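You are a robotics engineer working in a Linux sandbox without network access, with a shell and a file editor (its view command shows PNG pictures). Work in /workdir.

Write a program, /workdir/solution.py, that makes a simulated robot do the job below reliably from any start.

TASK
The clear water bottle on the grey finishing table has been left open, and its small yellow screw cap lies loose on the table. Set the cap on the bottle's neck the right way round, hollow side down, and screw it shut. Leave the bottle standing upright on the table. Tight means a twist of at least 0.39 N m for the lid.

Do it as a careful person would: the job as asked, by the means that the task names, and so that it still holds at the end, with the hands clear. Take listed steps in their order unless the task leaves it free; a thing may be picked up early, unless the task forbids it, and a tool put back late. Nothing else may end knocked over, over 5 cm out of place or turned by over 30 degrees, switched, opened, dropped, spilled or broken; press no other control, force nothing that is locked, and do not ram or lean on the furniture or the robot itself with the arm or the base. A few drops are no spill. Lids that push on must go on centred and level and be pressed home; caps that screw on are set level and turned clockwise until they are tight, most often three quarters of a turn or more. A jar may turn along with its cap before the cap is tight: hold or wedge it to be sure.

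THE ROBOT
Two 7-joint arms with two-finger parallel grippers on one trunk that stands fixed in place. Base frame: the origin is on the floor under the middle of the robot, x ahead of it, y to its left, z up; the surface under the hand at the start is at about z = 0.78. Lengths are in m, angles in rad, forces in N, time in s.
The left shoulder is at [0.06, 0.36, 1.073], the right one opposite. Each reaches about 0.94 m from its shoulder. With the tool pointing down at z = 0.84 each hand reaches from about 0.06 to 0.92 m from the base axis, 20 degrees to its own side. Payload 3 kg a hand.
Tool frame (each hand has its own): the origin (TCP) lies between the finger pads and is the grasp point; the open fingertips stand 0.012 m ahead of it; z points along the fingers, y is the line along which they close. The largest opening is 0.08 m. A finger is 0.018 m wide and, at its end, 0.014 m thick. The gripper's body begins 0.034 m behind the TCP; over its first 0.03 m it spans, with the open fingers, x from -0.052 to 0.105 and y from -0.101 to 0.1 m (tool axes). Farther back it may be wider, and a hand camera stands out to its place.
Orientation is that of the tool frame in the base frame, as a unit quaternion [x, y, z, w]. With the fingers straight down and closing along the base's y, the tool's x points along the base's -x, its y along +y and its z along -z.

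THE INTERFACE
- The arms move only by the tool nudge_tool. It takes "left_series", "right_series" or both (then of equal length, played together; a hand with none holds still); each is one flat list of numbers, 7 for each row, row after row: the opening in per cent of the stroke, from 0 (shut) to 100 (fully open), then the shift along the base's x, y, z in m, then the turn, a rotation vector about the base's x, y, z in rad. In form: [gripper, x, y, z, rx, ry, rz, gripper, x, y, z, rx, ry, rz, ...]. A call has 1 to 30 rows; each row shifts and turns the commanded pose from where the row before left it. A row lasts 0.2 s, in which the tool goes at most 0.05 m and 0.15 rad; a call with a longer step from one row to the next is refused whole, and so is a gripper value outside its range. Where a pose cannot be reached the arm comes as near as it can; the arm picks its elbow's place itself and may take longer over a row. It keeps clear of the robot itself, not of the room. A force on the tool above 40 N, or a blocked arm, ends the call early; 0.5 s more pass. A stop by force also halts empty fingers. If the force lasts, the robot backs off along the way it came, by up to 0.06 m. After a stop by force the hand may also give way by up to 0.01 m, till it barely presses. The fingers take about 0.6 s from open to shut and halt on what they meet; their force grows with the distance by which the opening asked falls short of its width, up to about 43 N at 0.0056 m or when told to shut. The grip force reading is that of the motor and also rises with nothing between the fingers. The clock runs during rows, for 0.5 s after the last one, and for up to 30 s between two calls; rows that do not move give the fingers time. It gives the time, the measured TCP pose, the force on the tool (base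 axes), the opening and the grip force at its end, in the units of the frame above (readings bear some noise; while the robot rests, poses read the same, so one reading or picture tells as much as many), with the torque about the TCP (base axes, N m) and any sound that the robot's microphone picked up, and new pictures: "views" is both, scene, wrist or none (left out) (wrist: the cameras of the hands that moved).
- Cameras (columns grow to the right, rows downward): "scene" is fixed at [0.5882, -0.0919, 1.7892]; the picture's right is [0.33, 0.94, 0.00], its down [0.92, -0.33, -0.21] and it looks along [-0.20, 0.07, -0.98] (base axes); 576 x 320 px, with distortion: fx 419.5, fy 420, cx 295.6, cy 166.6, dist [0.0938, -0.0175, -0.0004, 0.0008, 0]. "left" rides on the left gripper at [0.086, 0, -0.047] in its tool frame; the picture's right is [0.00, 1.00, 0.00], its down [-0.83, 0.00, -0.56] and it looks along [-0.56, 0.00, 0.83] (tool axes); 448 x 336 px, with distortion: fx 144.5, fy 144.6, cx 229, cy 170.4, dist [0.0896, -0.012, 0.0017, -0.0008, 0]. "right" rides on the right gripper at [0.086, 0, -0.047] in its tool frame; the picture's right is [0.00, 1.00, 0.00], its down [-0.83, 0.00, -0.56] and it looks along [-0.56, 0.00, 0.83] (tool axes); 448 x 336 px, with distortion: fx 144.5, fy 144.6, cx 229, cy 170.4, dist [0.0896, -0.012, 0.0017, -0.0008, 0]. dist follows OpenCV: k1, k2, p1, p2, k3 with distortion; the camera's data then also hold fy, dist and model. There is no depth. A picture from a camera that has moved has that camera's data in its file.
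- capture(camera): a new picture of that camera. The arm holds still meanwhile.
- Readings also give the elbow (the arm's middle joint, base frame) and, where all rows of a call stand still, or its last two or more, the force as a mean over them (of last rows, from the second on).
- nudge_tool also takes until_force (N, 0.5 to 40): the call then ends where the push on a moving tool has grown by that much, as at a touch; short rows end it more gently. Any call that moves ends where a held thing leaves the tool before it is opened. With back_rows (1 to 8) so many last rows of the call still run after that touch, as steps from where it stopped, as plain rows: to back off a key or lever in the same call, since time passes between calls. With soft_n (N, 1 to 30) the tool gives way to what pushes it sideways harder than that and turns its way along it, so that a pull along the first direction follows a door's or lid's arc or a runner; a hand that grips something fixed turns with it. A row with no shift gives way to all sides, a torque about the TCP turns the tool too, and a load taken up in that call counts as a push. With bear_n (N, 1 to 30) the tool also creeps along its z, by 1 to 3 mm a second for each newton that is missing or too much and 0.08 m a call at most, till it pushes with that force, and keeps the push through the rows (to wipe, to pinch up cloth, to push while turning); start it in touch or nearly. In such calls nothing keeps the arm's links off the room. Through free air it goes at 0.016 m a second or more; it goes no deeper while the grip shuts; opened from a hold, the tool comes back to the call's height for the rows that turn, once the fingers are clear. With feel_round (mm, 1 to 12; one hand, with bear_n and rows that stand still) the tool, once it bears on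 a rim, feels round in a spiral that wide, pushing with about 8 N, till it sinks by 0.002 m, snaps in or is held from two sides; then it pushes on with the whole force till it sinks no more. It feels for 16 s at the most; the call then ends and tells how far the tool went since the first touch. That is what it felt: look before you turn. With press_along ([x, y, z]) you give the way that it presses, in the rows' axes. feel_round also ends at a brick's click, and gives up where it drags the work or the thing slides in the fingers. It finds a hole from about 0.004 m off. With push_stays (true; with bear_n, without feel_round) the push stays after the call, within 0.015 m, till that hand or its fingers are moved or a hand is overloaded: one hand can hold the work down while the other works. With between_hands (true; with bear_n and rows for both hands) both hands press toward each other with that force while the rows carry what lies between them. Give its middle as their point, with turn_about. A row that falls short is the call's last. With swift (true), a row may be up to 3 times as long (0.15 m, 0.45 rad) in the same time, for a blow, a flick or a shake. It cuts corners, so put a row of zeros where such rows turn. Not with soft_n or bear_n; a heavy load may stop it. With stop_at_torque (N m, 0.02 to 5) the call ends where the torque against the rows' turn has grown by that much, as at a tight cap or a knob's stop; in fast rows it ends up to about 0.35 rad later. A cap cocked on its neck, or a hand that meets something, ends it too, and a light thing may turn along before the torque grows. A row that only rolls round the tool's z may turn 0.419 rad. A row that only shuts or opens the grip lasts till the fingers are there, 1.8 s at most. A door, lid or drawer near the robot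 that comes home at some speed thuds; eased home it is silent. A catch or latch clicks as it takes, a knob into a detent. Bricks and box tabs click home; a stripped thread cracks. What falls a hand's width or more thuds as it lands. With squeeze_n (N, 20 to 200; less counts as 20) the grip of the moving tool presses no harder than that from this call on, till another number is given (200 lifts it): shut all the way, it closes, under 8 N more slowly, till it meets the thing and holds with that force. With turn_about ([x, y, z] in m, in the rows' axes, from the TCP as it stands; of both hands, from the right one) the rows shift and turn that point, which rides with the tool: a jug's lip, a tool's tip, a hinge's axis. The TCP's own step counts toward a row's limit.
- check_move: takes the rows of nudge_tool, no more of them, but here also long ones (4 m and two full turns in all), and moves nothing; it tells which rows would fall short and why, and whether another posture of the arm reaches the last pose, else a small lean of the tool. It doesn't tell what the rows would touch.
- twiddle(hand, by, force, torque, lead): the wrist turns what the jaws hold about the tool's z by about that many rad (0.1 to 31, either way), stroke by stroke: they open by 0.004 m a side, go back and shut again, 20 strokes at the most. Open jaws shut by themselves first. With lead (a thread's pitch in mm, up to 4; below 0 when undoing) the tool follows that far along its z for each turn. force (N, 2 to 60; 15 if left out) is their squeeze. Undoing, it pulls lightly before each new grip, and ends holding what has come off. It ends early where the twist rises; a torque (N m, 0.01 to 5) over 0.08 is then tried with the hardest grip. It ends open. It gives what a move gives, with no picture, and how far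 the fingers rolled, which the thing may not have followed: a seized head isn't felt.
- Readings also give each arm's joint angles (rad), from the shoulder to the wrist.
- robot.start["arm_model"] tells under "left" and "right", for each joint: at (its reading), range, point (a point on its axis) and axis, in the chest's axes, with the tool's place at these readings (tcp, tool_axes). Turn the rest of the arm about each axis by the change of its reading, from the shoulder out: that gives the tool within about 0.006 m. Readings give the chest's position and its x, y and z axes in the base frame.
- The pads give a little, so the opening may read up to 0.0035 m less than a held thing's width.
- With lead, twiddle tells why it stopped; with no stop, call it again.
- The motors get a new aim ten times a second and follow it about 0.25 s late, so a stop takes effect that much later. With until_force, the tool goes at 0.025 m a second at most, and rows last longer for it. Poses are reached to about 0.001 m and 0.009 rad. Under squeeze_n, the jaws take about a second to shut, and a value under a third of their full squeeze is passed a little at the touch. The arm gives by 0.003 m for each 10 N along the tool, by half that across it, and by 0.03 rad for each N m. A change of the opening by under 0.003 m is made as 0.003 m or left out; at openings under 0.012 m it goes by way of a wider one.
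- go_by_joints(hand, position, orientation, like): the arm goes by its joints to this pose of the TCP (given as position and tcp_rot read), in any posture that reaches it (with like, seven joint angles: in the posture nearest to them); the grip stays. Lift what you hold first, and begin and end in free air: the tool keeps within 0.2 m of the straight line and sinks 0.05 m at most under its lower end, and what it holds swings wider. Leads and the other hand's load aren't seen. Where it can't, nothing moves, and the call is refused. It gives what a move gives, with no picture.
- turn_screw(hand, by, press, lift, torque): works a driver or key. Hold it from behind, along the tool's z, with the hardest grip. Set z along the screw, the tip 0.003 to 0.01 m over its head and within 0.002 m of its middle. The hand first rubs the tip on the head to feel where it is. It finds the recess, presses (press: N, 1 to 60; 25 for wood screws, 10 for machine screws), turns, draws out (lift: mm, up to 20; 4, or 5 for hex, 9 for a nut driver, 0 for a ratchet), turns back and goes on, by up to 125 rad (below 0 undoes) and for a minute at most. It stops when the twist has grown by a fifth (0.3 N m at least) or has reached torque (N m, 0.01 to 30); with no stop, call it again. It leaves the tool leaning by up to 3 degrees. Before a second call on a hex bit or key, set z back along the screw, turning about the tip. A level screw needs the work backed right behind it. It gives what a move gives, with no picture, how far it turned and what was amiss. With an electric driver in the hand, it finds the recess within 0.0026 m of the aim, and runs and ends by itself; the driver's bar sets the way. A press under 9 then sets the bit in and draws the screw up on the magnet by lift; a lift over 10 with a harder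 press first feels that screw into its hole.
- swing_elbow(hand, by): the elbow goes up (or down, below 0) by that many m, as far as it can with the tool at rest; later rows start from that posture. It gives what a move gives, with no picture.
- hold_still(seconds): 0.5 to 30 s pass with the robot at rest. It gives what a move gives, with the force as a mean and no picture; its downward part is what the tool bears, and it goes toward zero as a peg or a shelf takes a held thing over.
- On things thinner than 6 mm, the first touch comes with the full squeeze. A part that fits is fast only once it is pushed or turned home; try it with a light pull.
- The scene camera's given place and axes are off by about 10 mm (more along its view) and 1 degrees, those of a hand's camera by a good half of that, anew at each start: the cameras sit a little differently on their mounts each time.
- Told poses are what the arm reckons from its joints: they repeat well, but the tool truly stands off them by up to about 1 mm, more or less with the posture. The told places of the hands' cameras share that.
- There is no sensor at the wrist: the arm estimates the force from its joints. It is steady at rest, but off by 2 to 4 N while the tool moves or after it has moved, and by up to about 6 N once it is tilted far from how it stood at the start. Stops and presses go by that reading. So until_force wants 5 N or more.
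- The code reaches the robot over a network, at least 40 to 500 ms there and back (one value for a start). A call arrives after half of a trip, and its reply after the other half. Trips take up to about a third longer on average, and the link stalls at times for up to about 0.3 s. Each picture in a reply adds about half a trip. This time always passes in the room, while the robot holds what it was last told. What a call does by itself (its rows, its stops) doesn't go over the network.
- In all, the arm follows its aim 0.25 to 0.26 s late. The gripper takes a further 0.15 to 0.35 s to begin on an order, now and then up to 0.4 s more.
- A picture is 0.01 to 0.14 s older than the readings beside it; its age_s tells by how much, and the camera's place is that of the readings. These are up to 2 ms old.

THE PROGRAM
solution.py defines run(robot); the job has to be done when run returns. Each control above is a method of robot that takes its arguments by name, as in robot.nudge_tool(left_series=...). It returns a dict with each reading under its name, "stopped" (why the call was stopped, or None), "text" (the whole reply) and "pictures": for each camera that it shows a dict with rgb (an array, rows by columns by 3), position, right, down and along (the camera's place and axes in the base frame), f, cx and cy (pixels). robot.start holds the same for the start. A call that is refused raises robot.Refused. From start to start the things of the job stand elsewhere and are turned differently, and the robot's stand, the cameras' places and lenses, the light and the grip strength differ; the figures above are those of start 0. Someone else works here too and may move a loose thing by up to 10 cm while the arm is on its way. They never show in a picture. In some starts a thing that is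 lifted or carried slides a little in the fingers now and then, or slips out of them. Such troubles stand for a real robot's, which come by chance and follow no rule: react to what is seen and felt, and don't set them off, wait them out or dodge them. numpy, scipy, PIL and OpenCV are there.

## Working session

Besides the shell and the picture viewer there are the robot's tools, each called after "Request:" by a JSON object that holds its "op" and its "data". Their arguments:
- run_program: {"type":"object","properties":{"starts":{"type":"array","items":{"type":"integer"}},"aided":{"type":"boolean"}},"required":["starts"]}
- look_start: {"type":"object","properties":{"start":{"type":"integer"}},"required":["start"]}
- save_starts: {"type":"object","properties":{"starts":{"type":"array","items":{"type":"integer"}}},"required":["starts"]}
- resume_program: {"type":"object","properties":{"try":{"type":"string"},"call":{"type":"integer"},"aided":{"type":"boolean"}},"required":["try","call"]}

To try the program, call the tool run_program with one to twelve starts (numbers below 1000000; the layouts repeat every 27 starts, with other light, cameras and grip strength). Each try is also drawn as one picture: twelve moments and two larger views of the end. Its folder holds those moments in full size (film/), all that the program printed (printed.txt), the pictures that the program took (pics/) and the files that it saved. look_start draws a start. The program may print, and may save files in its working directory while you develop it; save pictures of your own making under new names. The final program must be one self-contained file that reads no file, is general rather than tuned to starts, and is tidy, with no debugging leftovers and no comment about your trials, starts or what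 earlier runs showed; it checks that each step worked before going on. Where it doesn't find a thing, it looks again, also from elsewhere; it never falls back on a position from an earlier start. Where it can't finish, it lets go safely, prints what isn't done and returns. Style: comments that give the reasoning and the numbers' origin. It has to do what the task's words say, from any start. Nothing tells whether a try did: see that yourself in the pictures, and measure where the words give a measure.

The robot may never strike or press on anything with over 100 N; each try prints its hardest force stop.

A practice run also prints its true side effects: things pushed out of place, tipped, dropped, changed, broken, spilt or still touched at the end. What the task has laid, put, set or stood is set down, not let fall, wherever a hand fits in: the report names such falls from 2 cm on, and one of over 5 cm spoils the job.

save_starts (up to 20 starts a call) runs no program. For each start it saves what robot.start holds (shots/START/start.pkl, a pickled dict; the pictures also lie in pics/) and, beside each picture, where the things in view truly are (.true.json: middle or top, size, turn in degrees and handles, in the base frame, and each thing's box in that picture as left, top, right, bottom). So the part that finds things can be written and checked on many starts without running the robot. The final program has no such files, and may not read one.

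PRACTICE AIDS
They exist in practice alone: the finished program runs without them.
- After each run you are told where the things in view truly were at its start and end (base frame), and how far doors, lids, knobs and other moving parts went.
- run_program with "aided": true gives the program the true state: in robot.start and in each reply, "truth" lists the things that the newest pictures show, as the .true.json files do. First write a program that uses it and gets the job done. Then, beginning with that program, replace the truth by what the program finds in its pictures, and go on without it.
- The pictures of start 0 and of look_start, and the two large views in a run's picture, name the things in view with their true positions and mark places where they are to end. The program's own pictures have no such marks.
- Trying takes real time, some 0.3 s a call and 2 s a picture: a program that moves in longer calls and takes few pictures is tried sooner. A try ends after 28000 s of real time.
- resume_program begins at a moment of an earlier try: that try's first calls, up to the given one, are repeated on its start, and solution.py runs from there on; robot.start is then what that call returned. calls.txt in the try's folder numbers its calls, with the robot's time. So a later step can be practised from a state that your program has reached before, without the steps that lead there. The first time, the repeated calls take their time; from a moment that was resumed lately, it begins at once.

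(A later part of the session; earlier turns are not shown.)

```bash
cd /workdir && sed -n 620,1010p solution.py
```

```text
        The last joint is stepped through its range. The rest then follows in closed form: the elbow from the distance
        between shoulder and wrist, the wrist from where it sees the shoulder, the shoulder from the turn that is left.
        """
        rolls = np.arange(self.low[6] + SLACK + roll, self.high[6] - SLACK - roll, 0.12)
        index = np.repeat(np.arange(len(positions)), len(rolls))
        q7 = np.tile(rolls, len(positions))
        shoulder, elbow, wrist = self.points[[0, 3, 4]]
        link6 = orientations[index] @ self.tool.T @ spin(self.axes[6], self.rest[6] - q7)
        span = positions[index] + link6 @ (wrist - self.tcp) - shoulder
        upper, fore = np.linalg.norm(shoulder - elbow), np.linalg.norm(wrist - elbow)
        cosine = (upper ** 2 + fore ** 2 - np.sum(span ** 2, -1)) / (2 * upper * fore)
        index, q7, link6, span, cosine = (a[np.abs(cosine) < 1] for a in (index, q7, link6, span, cosine))
        t4 = angle_about(self.axes[3], wrist - elbow, shoulder - elbow) % (2 * np.pi) - np.arccos(cosine)
        joint4 = spin(self.axes[3], t4)
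        seen_from_6 = apply(np.swapaxes(link6, 1, 2), -span)
        seen_from_4 = np.swapaxes(joint4, 1, 2) @ (shoulder - elbow) + elbow - wrist
        found = []
        for wrist_sign in (1, -1):
            t5, t6 = two_angles(self.axes[4], self.axes[5], seen_from_6, seen_from_4, wrist_sign)
            link3 = link6 @ np.swapaxes(joint4 @ spin(self.axes[4], t5) @ spin(self.axes[5], t6), 1, 2)
            for shoulder_sign in (1, -1):
                t1, t2 = two_angles(self.axes[0], self.axes[1], np.tile(self.axes[2], (len(t4), 1)),
                                    link3 @ self.axes[2], shoulder_sign)
                joint3 = np.swapaxes(spin(self.axes[0], t1) @ spin(self.axes[1], t2), 1, 2) @ link3
                t3 = angle_about(self.axes[2], self.axes[3], joint3 @ self.axes[3])
                found.append(np.stack([t1, t2, t3, t4, t5, t6, q7 - self.rest[6]], -1) + self.rest)
        q = self.low + (np.vstack(found) - self.low) % (2 * np.pi)
        good = self.slack(q) > SLACK
        return q[good], np.tile(index, 4)[good]

    def follow(self, q, position, orientation, steps):
        """Foresee straight moves of the tool, with the least joint motion as nudge_tool makes them.

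        Returns the postures at each step, and for each q whether the tool stayed on its line.
        """
        start, axes = self.pose(q)
        rotvec = turn_between(axes, orientation)
        path, missed = [], np.zeros(len(q))
        for k in np.arange(1, steps + 1) / steps:
            aim, aim_axes = start + k * (position - start), turn(k * rotvec) @ axes
            for _ in range(3):
                rotations, shifts = self.links(q)
                tcp = rotations[:, 6] @ self.tcp + shifts[:, 6]
                error = np.hstack([aim - tcp, turn_between(rotations[:, 6] @ self.tool, aim_axes)])
                joint_axes = apply(rotations, self.axes)
                lever = tcp[:, None] - apply(rotations, self.points) - shifts
                jacobian = np.concatenate([np.cross(joint_axes, lever), joint_axes], -1)
                weights = np.linalg.solve(np.swapaxes(jacobian, 1, 2) @ jacobian + 1e-5 * np.eye(6), error[..., None])
                q = q + np.clip((jacobian @ weights)[..., 0], -0.4, 0.4)
            missed = np.maximum(missed, np.linalg.norm(error, axis=1))
            path.append(q)
        return np.array(path), missed < 0.003


# ---------------------------------------------------------------------------------------------------------------------
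# Planning. Costs only rank the choices: about 0.2 is ideal, 1 is awkward, 2 is a gap of just CLEAR.

# A path keeps the tool's axes. Its places run outwards: the first is the work, the last but one is where the hand
# stops to look, and the last is its entry, which it reaches by its joints. It has a posture for each place.
Path = collections.namedtuple("Path", "cost clearance hand axes places postures swept")
Plan = collections.namedtuple("Plan", "cost paths")

# Leans for taking the cap, best first. Leaning gains reach; past 50 degrees the gripper's body nears the table.
PICK_LEANS = np.radians([0, 15, 25, -15, 35, 42, 50])


class Room:
    """What is known of the table: the things' places (xy by name), the clutter, and the height the cap lies on."""

    def __init__(self, clutter, table, things, clutter_top=TABLE + CLUTTER_H, under_cap=TABLE):
        self.things, self.clutter_top, self.under_cap = things, clutter_top, under_cap
        self.allowance = 0.014  # the clutter is drawn wide and cannot tip, so the arm may come this much nearer
        self.to_clutter = CELL * ndimage.distance_transform_edt(~clutter)
        self.to_edge = CELL * ndimage.distance_transform_edt(table)
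        self.to_table = CELL * ndimage.distance_transform_edt(~table) + (0 if table.any() else np.inf)

    @classmethod
    def unknown(cls):
        """Before looking: anything ahead of the robot may be as tall as the bottle."""
        ahead = np.broadcast_to(GRID_X[:, None] > 0.25, (len(GRID_X), len(GRID_Y)))
        return cls(ahead, np.zeros_like(ahead), {}, TABLE + BOTTLE_H + 0.014)

    def but(self, **things):
        """The same room with these things elsewhere, or gone if None."""
        other = copy.copy(self)
        other.things = {name: xy for name, xy in {**self.things, **things}.items() if xy is not None}
        return other

    @staticmethod
    def look_up(grid, xy):
        i = np.clip(np.round((xy[..., 0] - GRID_X[0]) / CELL), 0, len(GRID_X) - 1).astype(int)
        j = np.clip(np.round((xy[..., 1] - GRID_Y[0]) / CELL), 0, len(GRID_Y) - 1).astype(int)
        return grid[i, j]

    def off_clutter(self, xy):
        """For a cap at xy: the way out from the clutter, and the gap to it (below 0 under an overhang)."""
        ways = circle(np.zeros(3), 1)
        away = ways[self.look_up(self.to_clutter, xy + 0.05 * ways[:, :2]).argmax()]
        return away, self.look_up(self.to_clutter, xy + 0.03 * away[:2]) - 0.03 if self.under_cap == TABLE else 1.0

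    def floor_space(self, xy, but=None):
        """The radius of bare table around xy, not counting the thing named."""
        space = self.look_up(self.to_clutter, xy)
        for name, place in self.things.items():
            if name != but:
                space = np.minimum(space, np.linalg.norm(xy - place, axis=-1) - SHAPES[name][0][0])
        return space

    def passable(self, name, goals):
        """Whether the thing can be carried low, in a straight line, to each of the goals."""
        here = self.things[name]
        way = here + np.linspace(0, 1, 30)[:, None, None] * (goals - here)
        needed = min(SHAPES[name][0][0] + 0.012, self.floor_space(here, name) - 0.003)
        return self.floor_space(way, name).min(0) > needed

    def elbow_room(self, xy):
        """How far xy lies inside the space that is free of other furniture, which is not mapped.

        That is a walkway round the table, and a lane ahead that begins little wider than the robot's shoulders.
        """
        x, y = xy[..., 0], xy[..., 1]
        walkway = 0.33 - self.look_up(self.to_table, xy) - np.maximum(GRID_X[0] - x, 0)
        lane = np.interp(x, [0.1, 0.3], [0.54, 0.66]) - np.abs(y)
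        return np.minimum(np.maximum(walkway, lane), x + 0.21)

    def clearance(self, arm, q, opening, handling=None, other=None):
        """The arm's least gap in each posture. The hand may meet what it is handling; other is a further obstacle."""
        middles, radii = arm.balls(q, opening), arm.radii
        xy, z = middles[..., :2], middles[..., 2]
        gap = np.hypot(self.look_up(self.to_clutter, xy), np.maximum(z - self.clutter_top, 0)) - radii + self.allowance
        # The table's height is well known, so 4 mm over it count as CLEAR; the fingers may touch it.
        gap[..., :-4] = np.minimum(gap, z - radii - TABLE + CLEAR - 0.004)[..., :-4]
        for name, place in self.things.items():
            part = slice(0, arm.hand_from if name == handling else None)
            for radius, top in SHAPES[name]:
                aside = np.maximum(np.linalg.norm(xy - place, axis=-1) - radius, 0)
                gap[..., part] = np.minimum(gap, np.hypot(aside, np.maximum(z - top, 0)) - radii)[..., part]
        gap = np.minimum(gap, self.elbow_room(xy) - radii).min(-1)
        # The robot would refuse to bring the forearm to its trunk (a rounded box), or the hand to its own upper arm.
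        trunk = np.linalg.norm(middles - np.clip(middles, [-1, -0.25, 0], [0, 0.25, 1.1]), axis=-1) - 0.13 - radii
        gap = np.minimum(gap, trunk[..., 8:].min(-1))
        own = np.linalg.norm(middles[..., arm.hand_from:, None, :] - middles[..., None, :9, :], axis=-1)
        gap = np.minimum(gap, (own - radii[arm.hand_from:, None] - radii[:9]).min((-1, -2)))
        if other is not None:
            squares = np.sum(middles ** 2, -1)[..., None] + np.sum(other[0] ** 2, -1) - 2 * middles @ other[0].T
            gap = np.minimum(gap, (np.sqrt(np.maximum(squares, 0)) - radii[:, None] - other[1]).min((-1, -2)) - 0.005)
        return gap


def worry(clearance):
    return 2 * np.clip((ROOMY - clearance) / (ROOMY - CLEAR), 0, None) ** 2


def cheapest(plans):
    return min(filter(None, plans), key=lambda plan: plan.cost, default=None)


def plan_path(room, arm, options, opening, handling=None, other=None, near=None, roll=0, also=lambda place, axes: ()):
    """The cheapest clear Path among the options, each (cost, axes, places), or None.

    At the work, the arm must keep clear of other, be able to roll that far, and reach the poses also(place, axes).
    Postures like near are preferred.
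    """
    if not options:
        return None
    costs, axes, places = (np.array(column) for column in zip(*options))
    for failed in arm.failures:
        alike = np.exp(-np.sum(turn_between(axes, failed.axes) ** 2, 1) / 0.25 ** 2)
        costs = costs + alike * (np.linalg.norm(places[:, 0] - failed.places[0], axis=1) < 0.03)
    q, index = arm.postures(places[:, 0], axes, roll)
    if not len(q):
        return None
    clear = room.clearance(arm, q, opening, handling, other)
    change = (q - (arm.rest if near is None else near)) * [1, 1, 1, 0.3, 1, 0.3, 0.3]  # mostly the elbow's swing
    cost = costs[index] + 0.06 * np.linalg.norm(change, axis=1) + 3 * np.clip(0.35 - arm.slack(q), 0, None)
    order = np.array([k for k in np.argsort(cost + worry(clear)) if clear[k] > CLEAR])
    # Following a whole way is slow, so only the best postures are followed, a batch at a time.
    for first in range(0, min(len(order), 120), 30):
        batch = order[first:first + 30]
        way, tool = places[index[batch]], axes[index[batch]]
        postures, legs = [q[batch]], []
        for leg in range(1, way.shape[1]):
            length = np.linalg.norm(way[:, leg] - way[:, leg - 1], axis=1).max()
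            legs.append(arm.follow(postures[-1], way[:, leg], tool, int(length / 0.03) + 1))
            postures.append(legs[-1][0][-1])
        legs += [arm.follow(q[batch], *pose, 4) for pose in also(way[:, 0], tool)]
        swept = np.vstack([q[batch][None]] + [steps for steps, _ in legs])
        least = np.minimum(clear[batch], room.clearance(arm, swept, opening, handling, arm.partner).min(0))
        good = np.all([arm.slack(swept).min(0) > SLACK, least > CLEAR, *(reached for _, reached in legs)], axis=0)
        if good.any():
            total = np.where(good, cost[batch] + worry(least), np.inf)
            k = total.argmin()
            return Path(total[k], least[k], arm.hand, tool[k], way[k], np.array(postures)[:, k], swept[:, k])
    return None


def plan_travel(room, arm, start, goal, other):
    """A clear way by the joints, as the postures to pass: straight, or by one detour. None if there is none."""
    def least_gap(a, b):
        along = np.linspace(0, 1, int(np.abs(b - a).max() / 0.07) + 2)[:, None, None]
        return room.clearance(arm, a + along * (b - a), OPEN, other=other).min(0)

    def length(vias, end):
        return np.linalg.norm(vias - end, axis=1) + 4 * np.linalg.norm(arm.pose(vias)[0] - arm.pose(end)[0], axis=1)

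    ends = room.clearance(arm, np.array([start, goal]), OPEN, other=other)
    if ends[1] < 0.005:
        return None
    straight, chance = least_gap(start[None], goal[None]), np.random.default_rng(0)
    # Ask for a wide berth first, but never for more than the two ends have themselves.
    for needed in np.minimum([ROOMY - 0.004, CLEAR + 0.01, CLEAR - 0.005], ends.min() - [0.004, 0.008, 0.012]):
        if straight > needed:
            return [goal]
        for middle, spread in ((start + goal) / 2, 0.25), ((start + goal) / 2, 0.5), (arm.rest, 0.4), (arm.rest, 0.8):
            vias = middle + spread * chance.normal(size=(400, 7))
            vias = vias[(arm.slack(vias) > 2 * SLACK) & (room.clearance(arm, vias, OPEN, other=other) > ROOMY)][:100]
            if len(vias):
                vias = vias[np.minimum(least_gap(start, vias), least_gap(vias, goal)) > needed]
            if len(vias):
                return [vias[(length(vias, start) + length(vias, goal)).argmin()], goal]
    return None


def make_arms(start):
    """Both arms, each with a parking posture that is high up and out on its own side."""
    arms = {hand: Arm(hand, start) for hand in HANDS}
    for arm in arms.values():
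        option = 0, tool_axes(0, 0), [np.array([0.46, 0.49 * arm.side, 1.28])]
        arm.parked = plan_path(Room.unknown(), arm, [option], OPEN).postures[0]
    for arm, other in itertools.permutations(arms.values()):
        arm.partner = other.obstacle(other.parked, OPEN)
    return arms


def bearing(arm, xy):
    return np.arctan2(xy[1] - arm.shoulder[1], xy[0] - arm.shoulder[0])


def from_above(arm, place, lean, swings, cost=0, onward=()):
    """Options for coming down to a place, with the heading swung by so many degrees from the shoulder's line.

    The hand stops to look about 6 cm short, where its camera is aimed at the place and its fingers are still clear.
    At the limit of reach, the entry may be drawn in towards the shoulder. onward are places after the one given.
    """
    inward = unit(at(arm.shoulder - place, 0))
    options = []
    for heading in bearing(arm, place) + np.radians(swings):
        axes = tool_axes(heading, abs(lean), lean > 0)
        look = place + 0.02 * UP - 0.045 * axes[:, 2]
        for back in (0, 0.07):
            entry = at(look + back * inward, max(TRAVEL_Z, look[2] + 0.06))
            options.append((cost + 0.3 * back, axes, np.array([*onward, place, place + 0.02 * UP, look, entry])))
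    return options


def grip_above_cap(lean):
    """The TCP's height over the cap's middle with the fingertips (12 mm ahead, 14 mm across) on the table."""
    return 0.012 * np.cos(lean) + 0.007 * abs(np.sin(lean)) - CAP_H / 2


def half_stroke(lean):
    """How far the hand turns to either side when screwing: upright it only rolls, leaning it swings the whole arm."""
    return np.interp(abs(lean), [0, 0.35, 1.0], [1.2, 0.6, 0.4])


def tilt_cap(axes, lean):
    """The tool's axes that put one edge of the cap 7 mm below the other, and the direction of that low edge."""
    tilted = axes @ turn([0, -0.25 if lean > 0.1 else 0.25, 0])
    return tilted, unit(np.cross(UP, turn_between(tilted, axes)))


def plan_sighting(room, arm):
    """A pose just over the bottle, or as near as the arm gets, from which the hand can take its SIGHTINGS."""
    ring, options = at(room.things["bottle"], RING_Z), []
    outward = unit(at(ring - arm.shoulder, 0))
    for lean in np.radians([0, 20, 40, 60]):
        for swing in np.radians([-30, 0, 30]):
            axes = tool_axes(bearing(arm, ring) + swing, lean, lean > 0)
            for short in 0, 0.05, 0.1, 0.15:
                near = ring + 0.02 * UP - (0.05 + short) * axes[:, 2]
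                options.append((lean ** 2 + 20 * short, axes, [near, near + 0.04 * outward, near - 0.1 * axes[:, 2]]))
    return plan_path(room, arm, options, OPEN, roll=1.2)


def plan_pick(room, arm, lean, xy, cramped=False):
    """A path to a cap that lies at xy. If cramped, the fingers may come right up to the side of the clutter."""
    place, room = at(xy, room.under_cap + CAP_H / 2 + grip_above_cap(lean)), room.but(cap=None)
    if room.under_cap > TABLE:
        room.allowance += 0.015  # the fingertips have to touch the stack that the cap lies on
    elif cramped:
        room.allowance += 0.015
        room.clutter_top += 0.012
    options, (away, gap) = [], room.off_clutter(xy)
    place += np.clip(0.006 - gap, 0, 0.012) * away  # the cap is not inside the stack, even where the map says so
    for cost, axes, places in from_above(arm, place, lean, range(-180, 180, 5 if cramped else 15)):
        # The camera is about 2.3 times as high as the stack; it moves out until the stack's edge hides nothing.
        aside = max(0.025 - 2.3 * gap - (places[2] + axes @ CAMERA - place) @ away, 0)
        if aside < 0.08:
            places[2:] += aside * away
            options.append((cost + 1.5 * lean ** 2 + 0.4 * (lean < 0) + 5 * aside, axes, places))
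    return plan_path(room, arm, options, CAP_OPEN)


def plan_seat(room, arm, lean, near=None):
    """A path that sets a cap, held at this lean, on the neck."""
    def tilted_poses(place, axes):
        tilted, low = tilt_cap(axes, lean)
        return (place, tilted), (place + HOVER * UP + 0.008 * low, tilted)

    options = from_above(arm, at(room.things["bottle"], SEATED_Z + grip_above_cap(lean)), lean, range(-180, 180, 30))
    return plan_path(room.but(cap=None), arm, options, CAP_OPEN, "bottle", near=near, also=tilted_poses)


def plan_setting(room, arms):
    """Picking and seating by one hand at one lean, so that the cap arrives level."""
    best = None
    for lean in PICK_LEANS:
        for arm in arms.values():
            if (best is None or best.cost > 1.5 * lean ** 2 + 0.25) and plan_seat(room, arm, lean):
                pick = plan_pick(room, arm, lean, room.things["cap"])
                seat = pick and plan_seat(room, arm, lean, pick.postures[-1])
                best = cheapest([best, seat and Plan(pick.cost + seat.cost, {"pick": pick, "seat": seat})])
    return best


def plan_hold(room, arm, other):
    """A path that takes the bottle's body from the side, below the other arm.

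    The hand sits lower if its camera is on top. The TCP stops 7.5 mm short of the axis, which leaves 4 mm between the
    bottle and the gripper's body.
    """
    xy, options = room.things["bottle"], []
    for heading in bearing(arm, xy) + np.radians(range(-110, 111, 10)):
        for flipped, height in (False, 0.16), (True, 0.125):
            axes = tool_axes(heading, np.pi / 2, flipped)
            grip = at(xy, TABLE + height) - 0.0075 * axes[:, 2]
            entry = at(grip - 0.1 * axes[:, 2], TRAVEL_Z + 0.025)  # a camera below the hand sees the cap from here
            options.append((0.2 * flipped, axes, [grip, grip - 0.065 * axes[:, 2], entry]))
    return plan_path(room.but(cap=None), arm, options, OPEN, "bottle", other)


def plan_screwing(room, arms):
    """One hand on the seated cap, with its fingertips above the ring and room for its strokes; the other holding."""
    place, best = at(room.things["bottle"], SEATED_Z + 0.005), None
    for lean in np.radians([0, 20, 40, 60, 75]):
        for capper, holder in itertools.permutations(arms.values()):
            if best is None or best.cost > 0.6 * lean + 0.25:
                options = from_above(capper, place, lean, (-30, -15, 0, 15, 30), 0.6 * lean)
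                ends = [turn(way * half_stroke(lean) * UP) for way in (1, -1)]
                screw = plan_path(room, capper, options, CAP_OPEN, "bottle",
                                  also=lambda place, axes: [(place, end @ axes) for end in ends])
                hold = screw and plan_hold(room, holder, capper.obstacle(screw.swept[::2], CAP_OPEN))
                best = cheapest([best, hold and Plan(hold.cost + screw.cost, {"hold": hold, "screw": screw})])
    return best


def open_spots(room):
    """Bare places on the table, 5 cm apart; first those that are wide and that both arms reach easily."""
    spots = np.stack(np.meshgrid(GRID_X[::25], GRID_Y[::25]), -1).reshape(-1, 2)
    space = np.minimum(np.minimum(room.look_up(room.to_edge, spots), room.floor_space(spots)), 0.13)
    order = np.argsort(0.3 * np.linalg.norm(spots - [0.55, 0], axis=1) - space)
    return spots[order[space[order] > 0.05]]


def plan_laying(room, arm, lean):
    """A path that lays the held cap down where it is easy to take anew."""
    room = room.but(cap=None)
    room.under_cap = TABLE
    paths = filter(None, (plan_pick(room, arm, lean, spot) for spot in open_spots(room)))
    return cheapest(path._replace(cost=path.cost + 0.05 * k) for k, path in zip(range(10), paths))


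def plan_turning(room, giver, taker, lean):
    """The paths (give, take) that turn the cap over from hand to hand, or None.

    The giver holds the cap on edge over bare table. The taker grips it from the other face, with its fingers crosswise
    to the giver's, and at a lean at which it can then seat it, or at least lay it down.
    """
    leans = [new for new in PICK_LEANS[:5] if plan_seat(room, taker, new)] \
        or [new for new in PICK_LEANS[:5] if plan_laying(room, taker, new)]
    for z, spot, swing in itertools.product((TABLE + 0.22, TABLE + 0.38), open_spots(room)[:8], (0, 0.5, -0.5, 1, -1)):
        cap, level = at(spot, z), tool_axes(swing - giver.side * np.pi / 2, np.pi / 2)
        along, tcp = level[:, 2], cap - grip_above_cap(lean) * level[:, 2]
        rolled = [level @ turn([0, 0, roll]) @ turn([0, lean, 0]) for roll in np.radians(range(0, 360, 45))]
        give = plan_path(room, giver, [(0, axes, [tcp - 0.1 * along, tcp]) for axes in rolled], CAP_OPEN)
        if give:
            facing = [give.axes @ turn([0, np.pi - lean, 0]) @ turn([0, 0, way * np.pi / 2]) for way in (1, -1)]
            options = [(new ** 2, axes @ turn([0, new, 0]), [cap, cap + 0.1 * along])
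                       for axes in facing for new in leans]
            arm = [part[:giver.hand_from] for part in giver.obstacle(give.postures[1], CAP_OPEN)]
            take = plan_path(room, taker, options, CAP_OPEN, other=arm)
```

```bash
cd /workdir && sed -n 1010,1400p solution.py
```

```text
            take = plan_path(room, taker, options, CAP_OPEN, other=arm)
            if take and give.cost + take.cost < 1.5:
                return give, take
    return None


def plan_toppling(room, arm, lean, yaw):
    """A path for shut fingers that push a standing cap over: high on its face, towards free table near the robot."""
    rim = at(room.things["cap"], room.under_cap + 1.5 * CAP_R + CAP_H / 2 + grip_above_cap(lean))
    options = []
    for swing, side in itertools.product(range(-180, 180, 15), range(0, 360, 90)):
        push = turn((bearing(arm, rim) + np.radians(swing + side)) * UP)[:, 0]
        askew, ahead = turn(yaw * UP)[:, 1] @ push, (rim + 0.03 * push)[:2]
        space = min(room.floor_space(ahead, "cap"), room.look_up(room.to_edge, ahead), 0.08)
        if abs(askew) < 0.45 and space > 0.01:  # pushed more askew, it would roll
            cost = lean ** 2 + 5 * askew ** 2 + 10 * (np.linalg.norm(ahead) - 2 * space)
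            options += from_above(arm, rim - 0.03 * push, lean, [swing], cost, onward=[rim + 0.003 * push])
    return plan_path(room.but(cap=None), arm, options, 0)


def plan_carry(room, arms, name, goal):
    """A path that takes the bottle or the flask by its top and stands it at the goal."""
    goal, best = at(goal, CARRY_Z[name]), None
    for lean in np.radians([0, 20, 40, 60]):
        for arm in arms.values():
            if best is None or best.cost > 0.5 * lean ** 2 + 0.15:
                options = from_above(arm, at(room.things[name], goal[2]), lean, range(-90, 91, 30), 0.5 * lean ** 2,
                                     onward=[goal, goal + 0.07 * UP, goal])
                best = cheapest([best, plan_path(room.but(**{name: None}), arm, options, OPEN)])
    return best


def free_spots(room, name):
    """Where the thing could be stood instead, nearest first; the innermost ring of them lies within the LEEWAY."""
    radius = SHAPES[name][0][0]
    spots = np.vstack([circle(at(room.things[name], 0), 0.035 * k, 8 + 4 * k)[:, :2] for k in range(1, 10)])
    return spots[(room.floor_space(spots, name) > radius + 0.02) & (room.look_up(room.to_edge, spots) > radius + 0.005)
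                 & room.passable(name, spots)]


def plan_return(room, arms, name, home):
    """A path that carries the thing home, or close to it, or else to a stop from which the way home is free."""
    spots = np.vstack([home, circle(at(home, 0), 0.015, 8)[:, :2], circle(at(home, 0), 0.03, 12)[:, :2]])
    steady = room.look_up(room.to_edge, spots) >= min(SHAPES[name][0][0] + 0.005, room.look_up(room.to_edge, home))
    stops = free_spots(room, name)
    goals = [*spots[steady & room.passable(name, spots)], *stops[room.but(**{name: home}).passable(name, stops)]]
    return next(filter(None, (plan_carry(room, arms, name, goal) for goal in goals)), None)


def plan_making_way(room, arms, name, plan_rest, best, ideal_cost):
    """The plan best, or a clearly cheaper one that first carries this thing aside.

    plan_rest(room, budget) plans what follows, which cannot cost less than ideal_cost.
    """
    for spot in free_spots(room, name):
        distance = np.linalg.norm(spot - room.things[name])
        cost = 1.2 + 1.0 * (distance > LEEWAY) + 2 * distance  # beyond the LEEWAY, it has to be carried back too
        budget = best.cost - cost - 0.3 if best else np.inf
        if budget < ideal_cost:
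            break
        rest = plan_rest(room.but(**{name: spot}), budget)
        carry = rest and plan_carry(room, arms, name, spot)
        best = cheapest([best, carry and Plan(cost + carry.cost + rest.cost, {name: carry, **rest.paths})])
    return best


def plan_fetching(room, arms):
    """A plan that only gets hold of a cap in an awkward place, clearing one or both tall things away if it must."""
    def picking(room, choices):
        pick = cheapest(plan_pick(room, arm, lean, room.things["cap"], cramped=True) for arm, lean in choices)
        return pick and Plan(pick.cost, {"pick": pick})

    choices = [choice for choice in itertools.product(arms.values(), PICK_LEANS)
               if picking(room.but(bottle=None, flask=None), [choice])]
    best = picking(room, choices)
    for name, later in ("flask", {}), ("bottle", {}), ("flask", {"bottle": None}), ("bottle", {"flask": None}):
        ideal = name in room.things and not (later and best) and picking(room.but(**later, **{name: None}), choices)
        if ideal:
            choice = arms[ideal.paths["pick"].hand], lean_of(ideal.paths["pick"].axes)
            best = plan_making_way(room, arms, name, lambda room, _: picking(room.but(**later), [choice]),
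                                   best, ideal.cost)
    return best


def plan_job(room, arms):
    """A Plan for what is left to do, or None. Things are moved only if working around them is too tight."""
    def in_place(room, budget=np.inf):
        screwing = plan_screwing(room, arms)
        if screwing is None or screwing.cost > budget:
            return None
        setting = plan_setting(room, arms) if "cap" in room.things else Plan(0, {})
        return setting and Plan(setting.cost + screwing.cost, {**setting.paths, **screwing.paths})

    best = in_place(room)
    if best and best.cost < 2:
        return best
    cap = room.things.get("cap")
    pick = Plan(0, {}) if cap is None else cheapest(plan_pick(room.but(bottle=None), arm, lean, cap)
                                                    for lean in PICK_LEANS for arm in arms.values())
    if pick:
        best = plan_making_way(room, arms, "bottle", in_place, best, pick.cost + 0.4)
    ideal = "flask" in room.things and in_place(room.but(flask=None))
    if ideal:
        best = plan_making_way(room, arms, "flask", in_place, best, ideal.cost)
    return best if best or cap is None else plan_fetching(room, arms)


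# ---------------------------------------------------------------------------------------------------------------------
# Moving

class Trouble(Exception):
    """A step did not work: back out, survey the table and plan anew."""


class Shifted(Trouble):
    """Something is not as planned, but how it is now is known: plan anew without a survey."""


class Missing(Trouble):
    """A close look did not find the thing."""


class Dropped(Trouble):
    """What was held has left the fingers."""


class Body:
    """The robot's controls, with every move checked and a way back kept for each hand that is among the things."""

    def __init__(self, robot):
        self.robot = robot
        self.now = robot.start  # the latest readings
        self.arms = make_arms(robot.start)
        self.opening = {hand: min(robot.start[hand + "_width"], OPEN) for hand in HANDS}  # as last asked
        self.mounts = {}  # the fitted offsets of the hand cameras
        self.trails = {}  # for each hand, the poses by which it came in

    def call(self, control, **arguments):
        try:
            self.now = getattr(self.robot, control)(**arguments)
        except self.robot.Refused as refusal:
            raise Trouble(f"{control} was refused: {refusal}") from None
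        if "left the tool" in (self.now["stopped"] or ""):
            raise Dropped("what was held has left the fingers")
        return self.now

    def pose(self, hand):
        return np.array(self.now[hand + "_position"]), Rotation.from_quat(self.now[hand + "_tcp_rot"]).as_matrix()

    def joints(self, hand):
        return np.array(self.now[hand + "_joint angles"])

    def width(self, hand):
        return self.now[hand + "_width"]

    def bulk(self, hand):
        return self.arms[hand].obstacle(self.joints(hand), OPEN)

    def look(self, camera):
        view = View(camera, self.robot.capture(camera=camera)["pictures"][camera])
        view.correct(self.mounts.get(camera, np.zeros(6)))
        return view

    def rows(self, hand, steps, **options):
        """Play steps of (shift, turn) at the present opening; returns why the call was stopped, or None."""
        grip = 100 * self.opening[hand] / OPEN
        series = [float(value) for step in steps for value in (grip, *step)]
        return self.call("nudge_tool", **{hand + "_series": series}, **options)["stopped"]

    def jaws(self, hand, opening, squeeze=200):
        """Open or shut the fingers and return the width they come to."""
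        self.opening[hand] = opening
        self.rows(hand, np.zeros((2, 6)), squeeze_n=squeeze)
        return self.width(hand)

    def move(self, hand, position, axes=None, speed=0.2, **options):
        """Move the tool in a straight line, easing in and out."""
        here, axes_now = self.pose(hand)
        whole = np.r_[position - here, turn_between(axes_now, axes_now if axes is None else axes)]
        # The fastest row is pi / 2 times the mean; a row lasts 0.2 s and may turn 0.15 rad.
        count = int(1.6 * max(np.linalg.norm(whole[:3]) / (0.2 * speed), np.linalg.norm(whole[3:]) / 0.14)) + 1
        shares = np.diff(1 - np.cos(np.linspace(0, np.pi, count + 1))) / 2
        for first in range(0, count, 30):
            stopped = self.rows(hand, np.outer(shares[first:first + 30], whole), **options)
            if stopped:
                raise Trouble(f"the {hand} hand was stopped: {stopped}")
        if np.linalg.norm(self.pose(hand)[0] - position) > 0.006:
            self.arms[hand].reserve += 0.07
            raise Trouble(f"the {hand} hand fell short of its aim")

    def advance(self, hand, position, axes=None, speed=0.2, **options):
        """Move, and remember the way back."""
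        self.trails.setdefault(hand, []).append(self.pose(hand))
        self.move(hand, position, axes, speed, **options)

    def withdraw(self, hand, keep=0):
        """Go back along the trail, all but its first keep legs."""
        while len(self.trails.get(hand, ())) > keep:
            self.move(hand, *self.trails[hand].pop())
        if not keep:
            self.trails.pop(hand, None)

    def sidestep(self, hand, shift):
        """Shift the hand together with its way back."""
        self.trails[hand] = [(position + shift, axes) for position, axes in self.trails[hand]]
        self.move(hand, self.pose(hand)[0] + shift)

    def touch_down(self, hand, depth, force=TOUCH):
        """Sink until something is felt, and tell whether it was. At 5 mm/s, the arm's lag adds only about 4 N."""
        count = min(round(depth / 0.001), 30)
        return self.rows(hand, [[0, 0, -depth / count, 0, 0, 0]] * count, until_force=force) is not None

    def travel(self, hand, goal, room):
        """Bring the arm into a posture, in hops that are short enough for go_by_joints to keep to the planned way."""
        arm = self.arms[hand]
        for _ in range(20):
            q = self.joints(hand)
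            if arm.apart(goal, q) < 0.02:
                return
            way = plan_travel(room, arm, q, goal, self.bulk(OTHER[hand]))
            if way is None:
                break
            hops = np.ceil(np.abs(way[0] - q).max() / 0.7)
            like = q + (way[0] - q) / hops
            position, axes = arm.pose(like)
            stopped = self.call("go_by_joints", hand=hand, position=position.tolist(), like=like.tolist(),
                                orientation=Rotation.from_matrix(axes).as_quat().tolist())["stopped"]
            if stopped:
                raise Trouble(f"the {hand} arm was stopped: {stopped}")
            if hops == 1 and len(way) == 1 and arm.apart(goal, self.joints(hand)) < 0.06:
                return  # the tool is there; the elbow may have settled a little differently
        raise Trouble(f"the {hand} arm found no way to its next posture")

    def go_to(self, hand, position, axes, room):
        path = plan_path(room, self.arms[hand], [(0, axes, [position])], OPEN, other=self.bulk(OTHER[hand]))
        if path is None:
            raise Trouble(f"the {hand} arm has no clear posture at {np.round(position, 2)}")
        self.travel(hand, path.postures[0], room)


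# ---------------------------------------------------------------------------------------------------------------------
# The job

# The cap in a hand: the grip's width, the tool's lean at which the cap is level, the cap's middle in the tool frame,
# whether its depth in the fingers is certain, whether it is upside down, and whether it has to be taken anew.
Held = collections.namedtuple("Held", "hand width lean middle depth_known hollow_up unfit", defaults=[False] * 3)


class Job:
    def __init__(self, robot):
        self.body = Body(robot)
        self.room = Room.unknown()
        self.views, self.surveys = [], 0
        self.surveyed = self.just_surveyed = False
        self.clutter = self.table = False  # ground plans, added to by each survey
        self.path = None  # the path in use
        self.rings = {}  # where each hand, when calibrated, placed the bottle
        self.homes = {}  # where the things stood that the robot has moved
        self.held = None
        self.capped = self.tight = False
        self.turned = 0.0  # how far the cap has been screwed

    # Getting in and out

    def let_go(self, hand):
        """Open shut fingers, unless they carry the cap."""
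        if self.body.opening[hand] == 0 and not (self.held and self.held.hand == hand):
            self.body.jaws(hand, np.clip(self.body.width(hand) + 0.025, CAP_OPEN, OPEN))

    def park(self, hand):
        self.let_go(hand)
        self.body.withdraw(hand)
        self.body.travel(hand, self.body.arms[hand].parked, self.room)

    def stand_clear(self):
        """Between steps: feel whether a held cap is still there, and bring the hands out, the last one in first."""
        if self.held and abs(self.body.jaws(self.held.hand, 0, CAP_SQUEEZE) - self.held.width) > 0.004:
            self.held, self.surveyed = None, False
        for hand in list(reversed(self.body.trails)):
            if self.held and self.held.hand == hand:
                self.body.withdraw(hand)
            else:
                self.park(hand)
        for hand in HANDS:
            self.let_go(hand)

    def enter(self, path, opening=None):
        """Go to a path's entry. The other arm makes room, unless it is at work itself."""
        self.path = path
        if OTHER[path.hand] not in self.body.trails:
            self.park(OTHER[path.hand])
        if opening:
            self.body.jaws(path.hand, opening)
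        self.body.travel(path.hand, path.postures[-1], self.room)

    def approach(self, path, name, opening=None):
        """Come to the path's place for looking and measure the thing, which must be where the path still serves."""
        self.enter(path, opening)
        if name == "cap":
            self.glance(path.hand)
        self.body.advance(path.hand, path.places[-2], path.axes)
        planned, view = self.room.things[name], self.sight(path.hand, name)
        if np.linalg.norm(self.room.things[name] - planned) > np.clip(path.clearance - CLEAR, 0.004, 0.012):
            raise Shifted(f"the {name} is elsewhere than planned")
        return view

    def grip(self, hand, name, width, squeeze=200, tolerance=0.004):
        """Shut the fingers and check the width, which the pads' give may shorten by 3.5 mm."""
        if abs(self.body.jaws(hand, 0, squeeze) - width) > tolerance:
            raise Trouble(f"the {name} is not between the fingers")

    # Looking

    def survey(self):
        """Look over the table from more and more places until all is found; each survey faces another way."""
        body = self.body
        self.views, heading = [body.look("scene")], (0, -0.5, 0.5)[self.surveys % 3]
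        self.surveys += 1
        for count, (x, y, z, lean) in enumerate(SURVEY_PLACES):
            # The hand that is farther in goes first, since it may be in the other's way.
            for hand in sorted(HANDS, key=lambda hand: body.pose(hand)[0][1] * body.arms[hand].side):
                side = body.arms[hand].side
                body.go_to(hand, np.array([x, y * side, z]), tool_axes(heading * side, lean, lean > 0), Room.unknown())
                self.views.append(body.look(hand))
            if count and not self.read_views():
                break
        if "bottle" not in self.room.things:
            raise Trouble("the bottle is nowhere to be seen")
        self.surveyed = True

    def read_views(self):
        """Draw up the room from the survey's views, and return the names of the things that they do not show."""
        for view in self.views:
            view.correct(self.body.mounts.get(view.camera, np.zeros(6)))
        # The scores asked for are those of one clear view or two faint ones; less will do when no place is left.
        strictness = 1 if len(self.views) <= 2 * len(SURVEY_PLACES) else 0.6
        ring = pooled(self.views, spot_rings)
        things, under = {"bottle": ring.xy if ring.score > 0.14 * strictness else None}, TABLE
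        if not self.held:
            # The cap lies on the table, the stack or the neck: where the views agree, weighted by what is likely.
            neck = SEATED_Z - CAP_H / 2
            weights = {TABLE: 1, TABLE + CLUTTER_H: 0.8, neck: 1 if self.capped or self.tight else 0.6}
            caps = {z: pooled(self.views, lambda view: spot_caps(view, z + CAP_H / 2)) for z in weights}
            score, under = max((weights[z] * caps[z].score, z) for z in weights)
            sure = score > 0.45 * strictness
            self.capped = sure and under == neck
            things["bottle" if self.capped else "cap"] = caps[under].xy if sure else None
            if sure and not self.capped:
                self.tight, self.turned = False, 0.0
        things["flask"] = spot_flask(self.views)
        found = {name: xy for name, xy in things.items() if xy is not None}
        standing = {name: xy for name, xy in found.items() if name != "cap" or under == TABLE}
        clutter, table = map_table(self.views[1:], standing)
        self.clutter, self.table = np.where(table, clutter, self.clutter), table | self.table
        self.room = Room(self.clutter, self.table, found, under_cap=under)
        return [name for name in things if name not in found]

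    def calibrate(self, path):
        """Fit a hand camera's mount: the open jaws pass the bottle by only 2.5 mm, less than the mount is off."""
        body, hand, arm = self.body, path.hand, self.body.arms[path.hand]
        self.enter(path, OPEN)
        sightings = []
        for back, aside, roll in SIGHTINGS:
            axes = path.axes @ turn([0, 0, roll])
            position = path.places[0] - axes @ [aside, 0, back]
            steps, reached = arm.follow(body.joints(hand)[None], position, axes, 8)
            if reached.all() and arm.slack(steps).min() > SLACK and self.room.clearance(arm, steps, OPEN).min() > CLEAR:
                body.move(hand, position, axes)
                view = body.look(hand)
                # From so near, an uncalibrated camera may misjudge the ring's size by a quarter.
                found = measure_ring(view, self.room.things["bottle"], reach=0.05, size_error=0.005)
                if found is not None:
                    sightings.append((view, found))
        # Stray sightings are left out; the eight unknowns need five good ones.
        for count in range(len(sightings), 4, -1):
            mount, ring, miss = min(map(fit_mount, itertools.combinations(sightings, count)), key=lambda fit: fit[2])
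            if miss < 1:
                break
        else:
            raise Trouble(f"the {hand} camera has too few sightings of the bottle's ring that agree")
        body.mounts[hand], self.rings[hand] = mount, ring
        self.read_views()
        self.room = self.room.but(bottle=ring)

    def locate(self, view, name):
        """Measure a thing where it is expected, else within the 10 cm that someone may have moved it; or None."""
        near = self.room.things[name]
        for reach in 0.03, 0.13:
            if name == "flask":
                found = measure_flask(view, near, reach)
            elif name == "cap":
```

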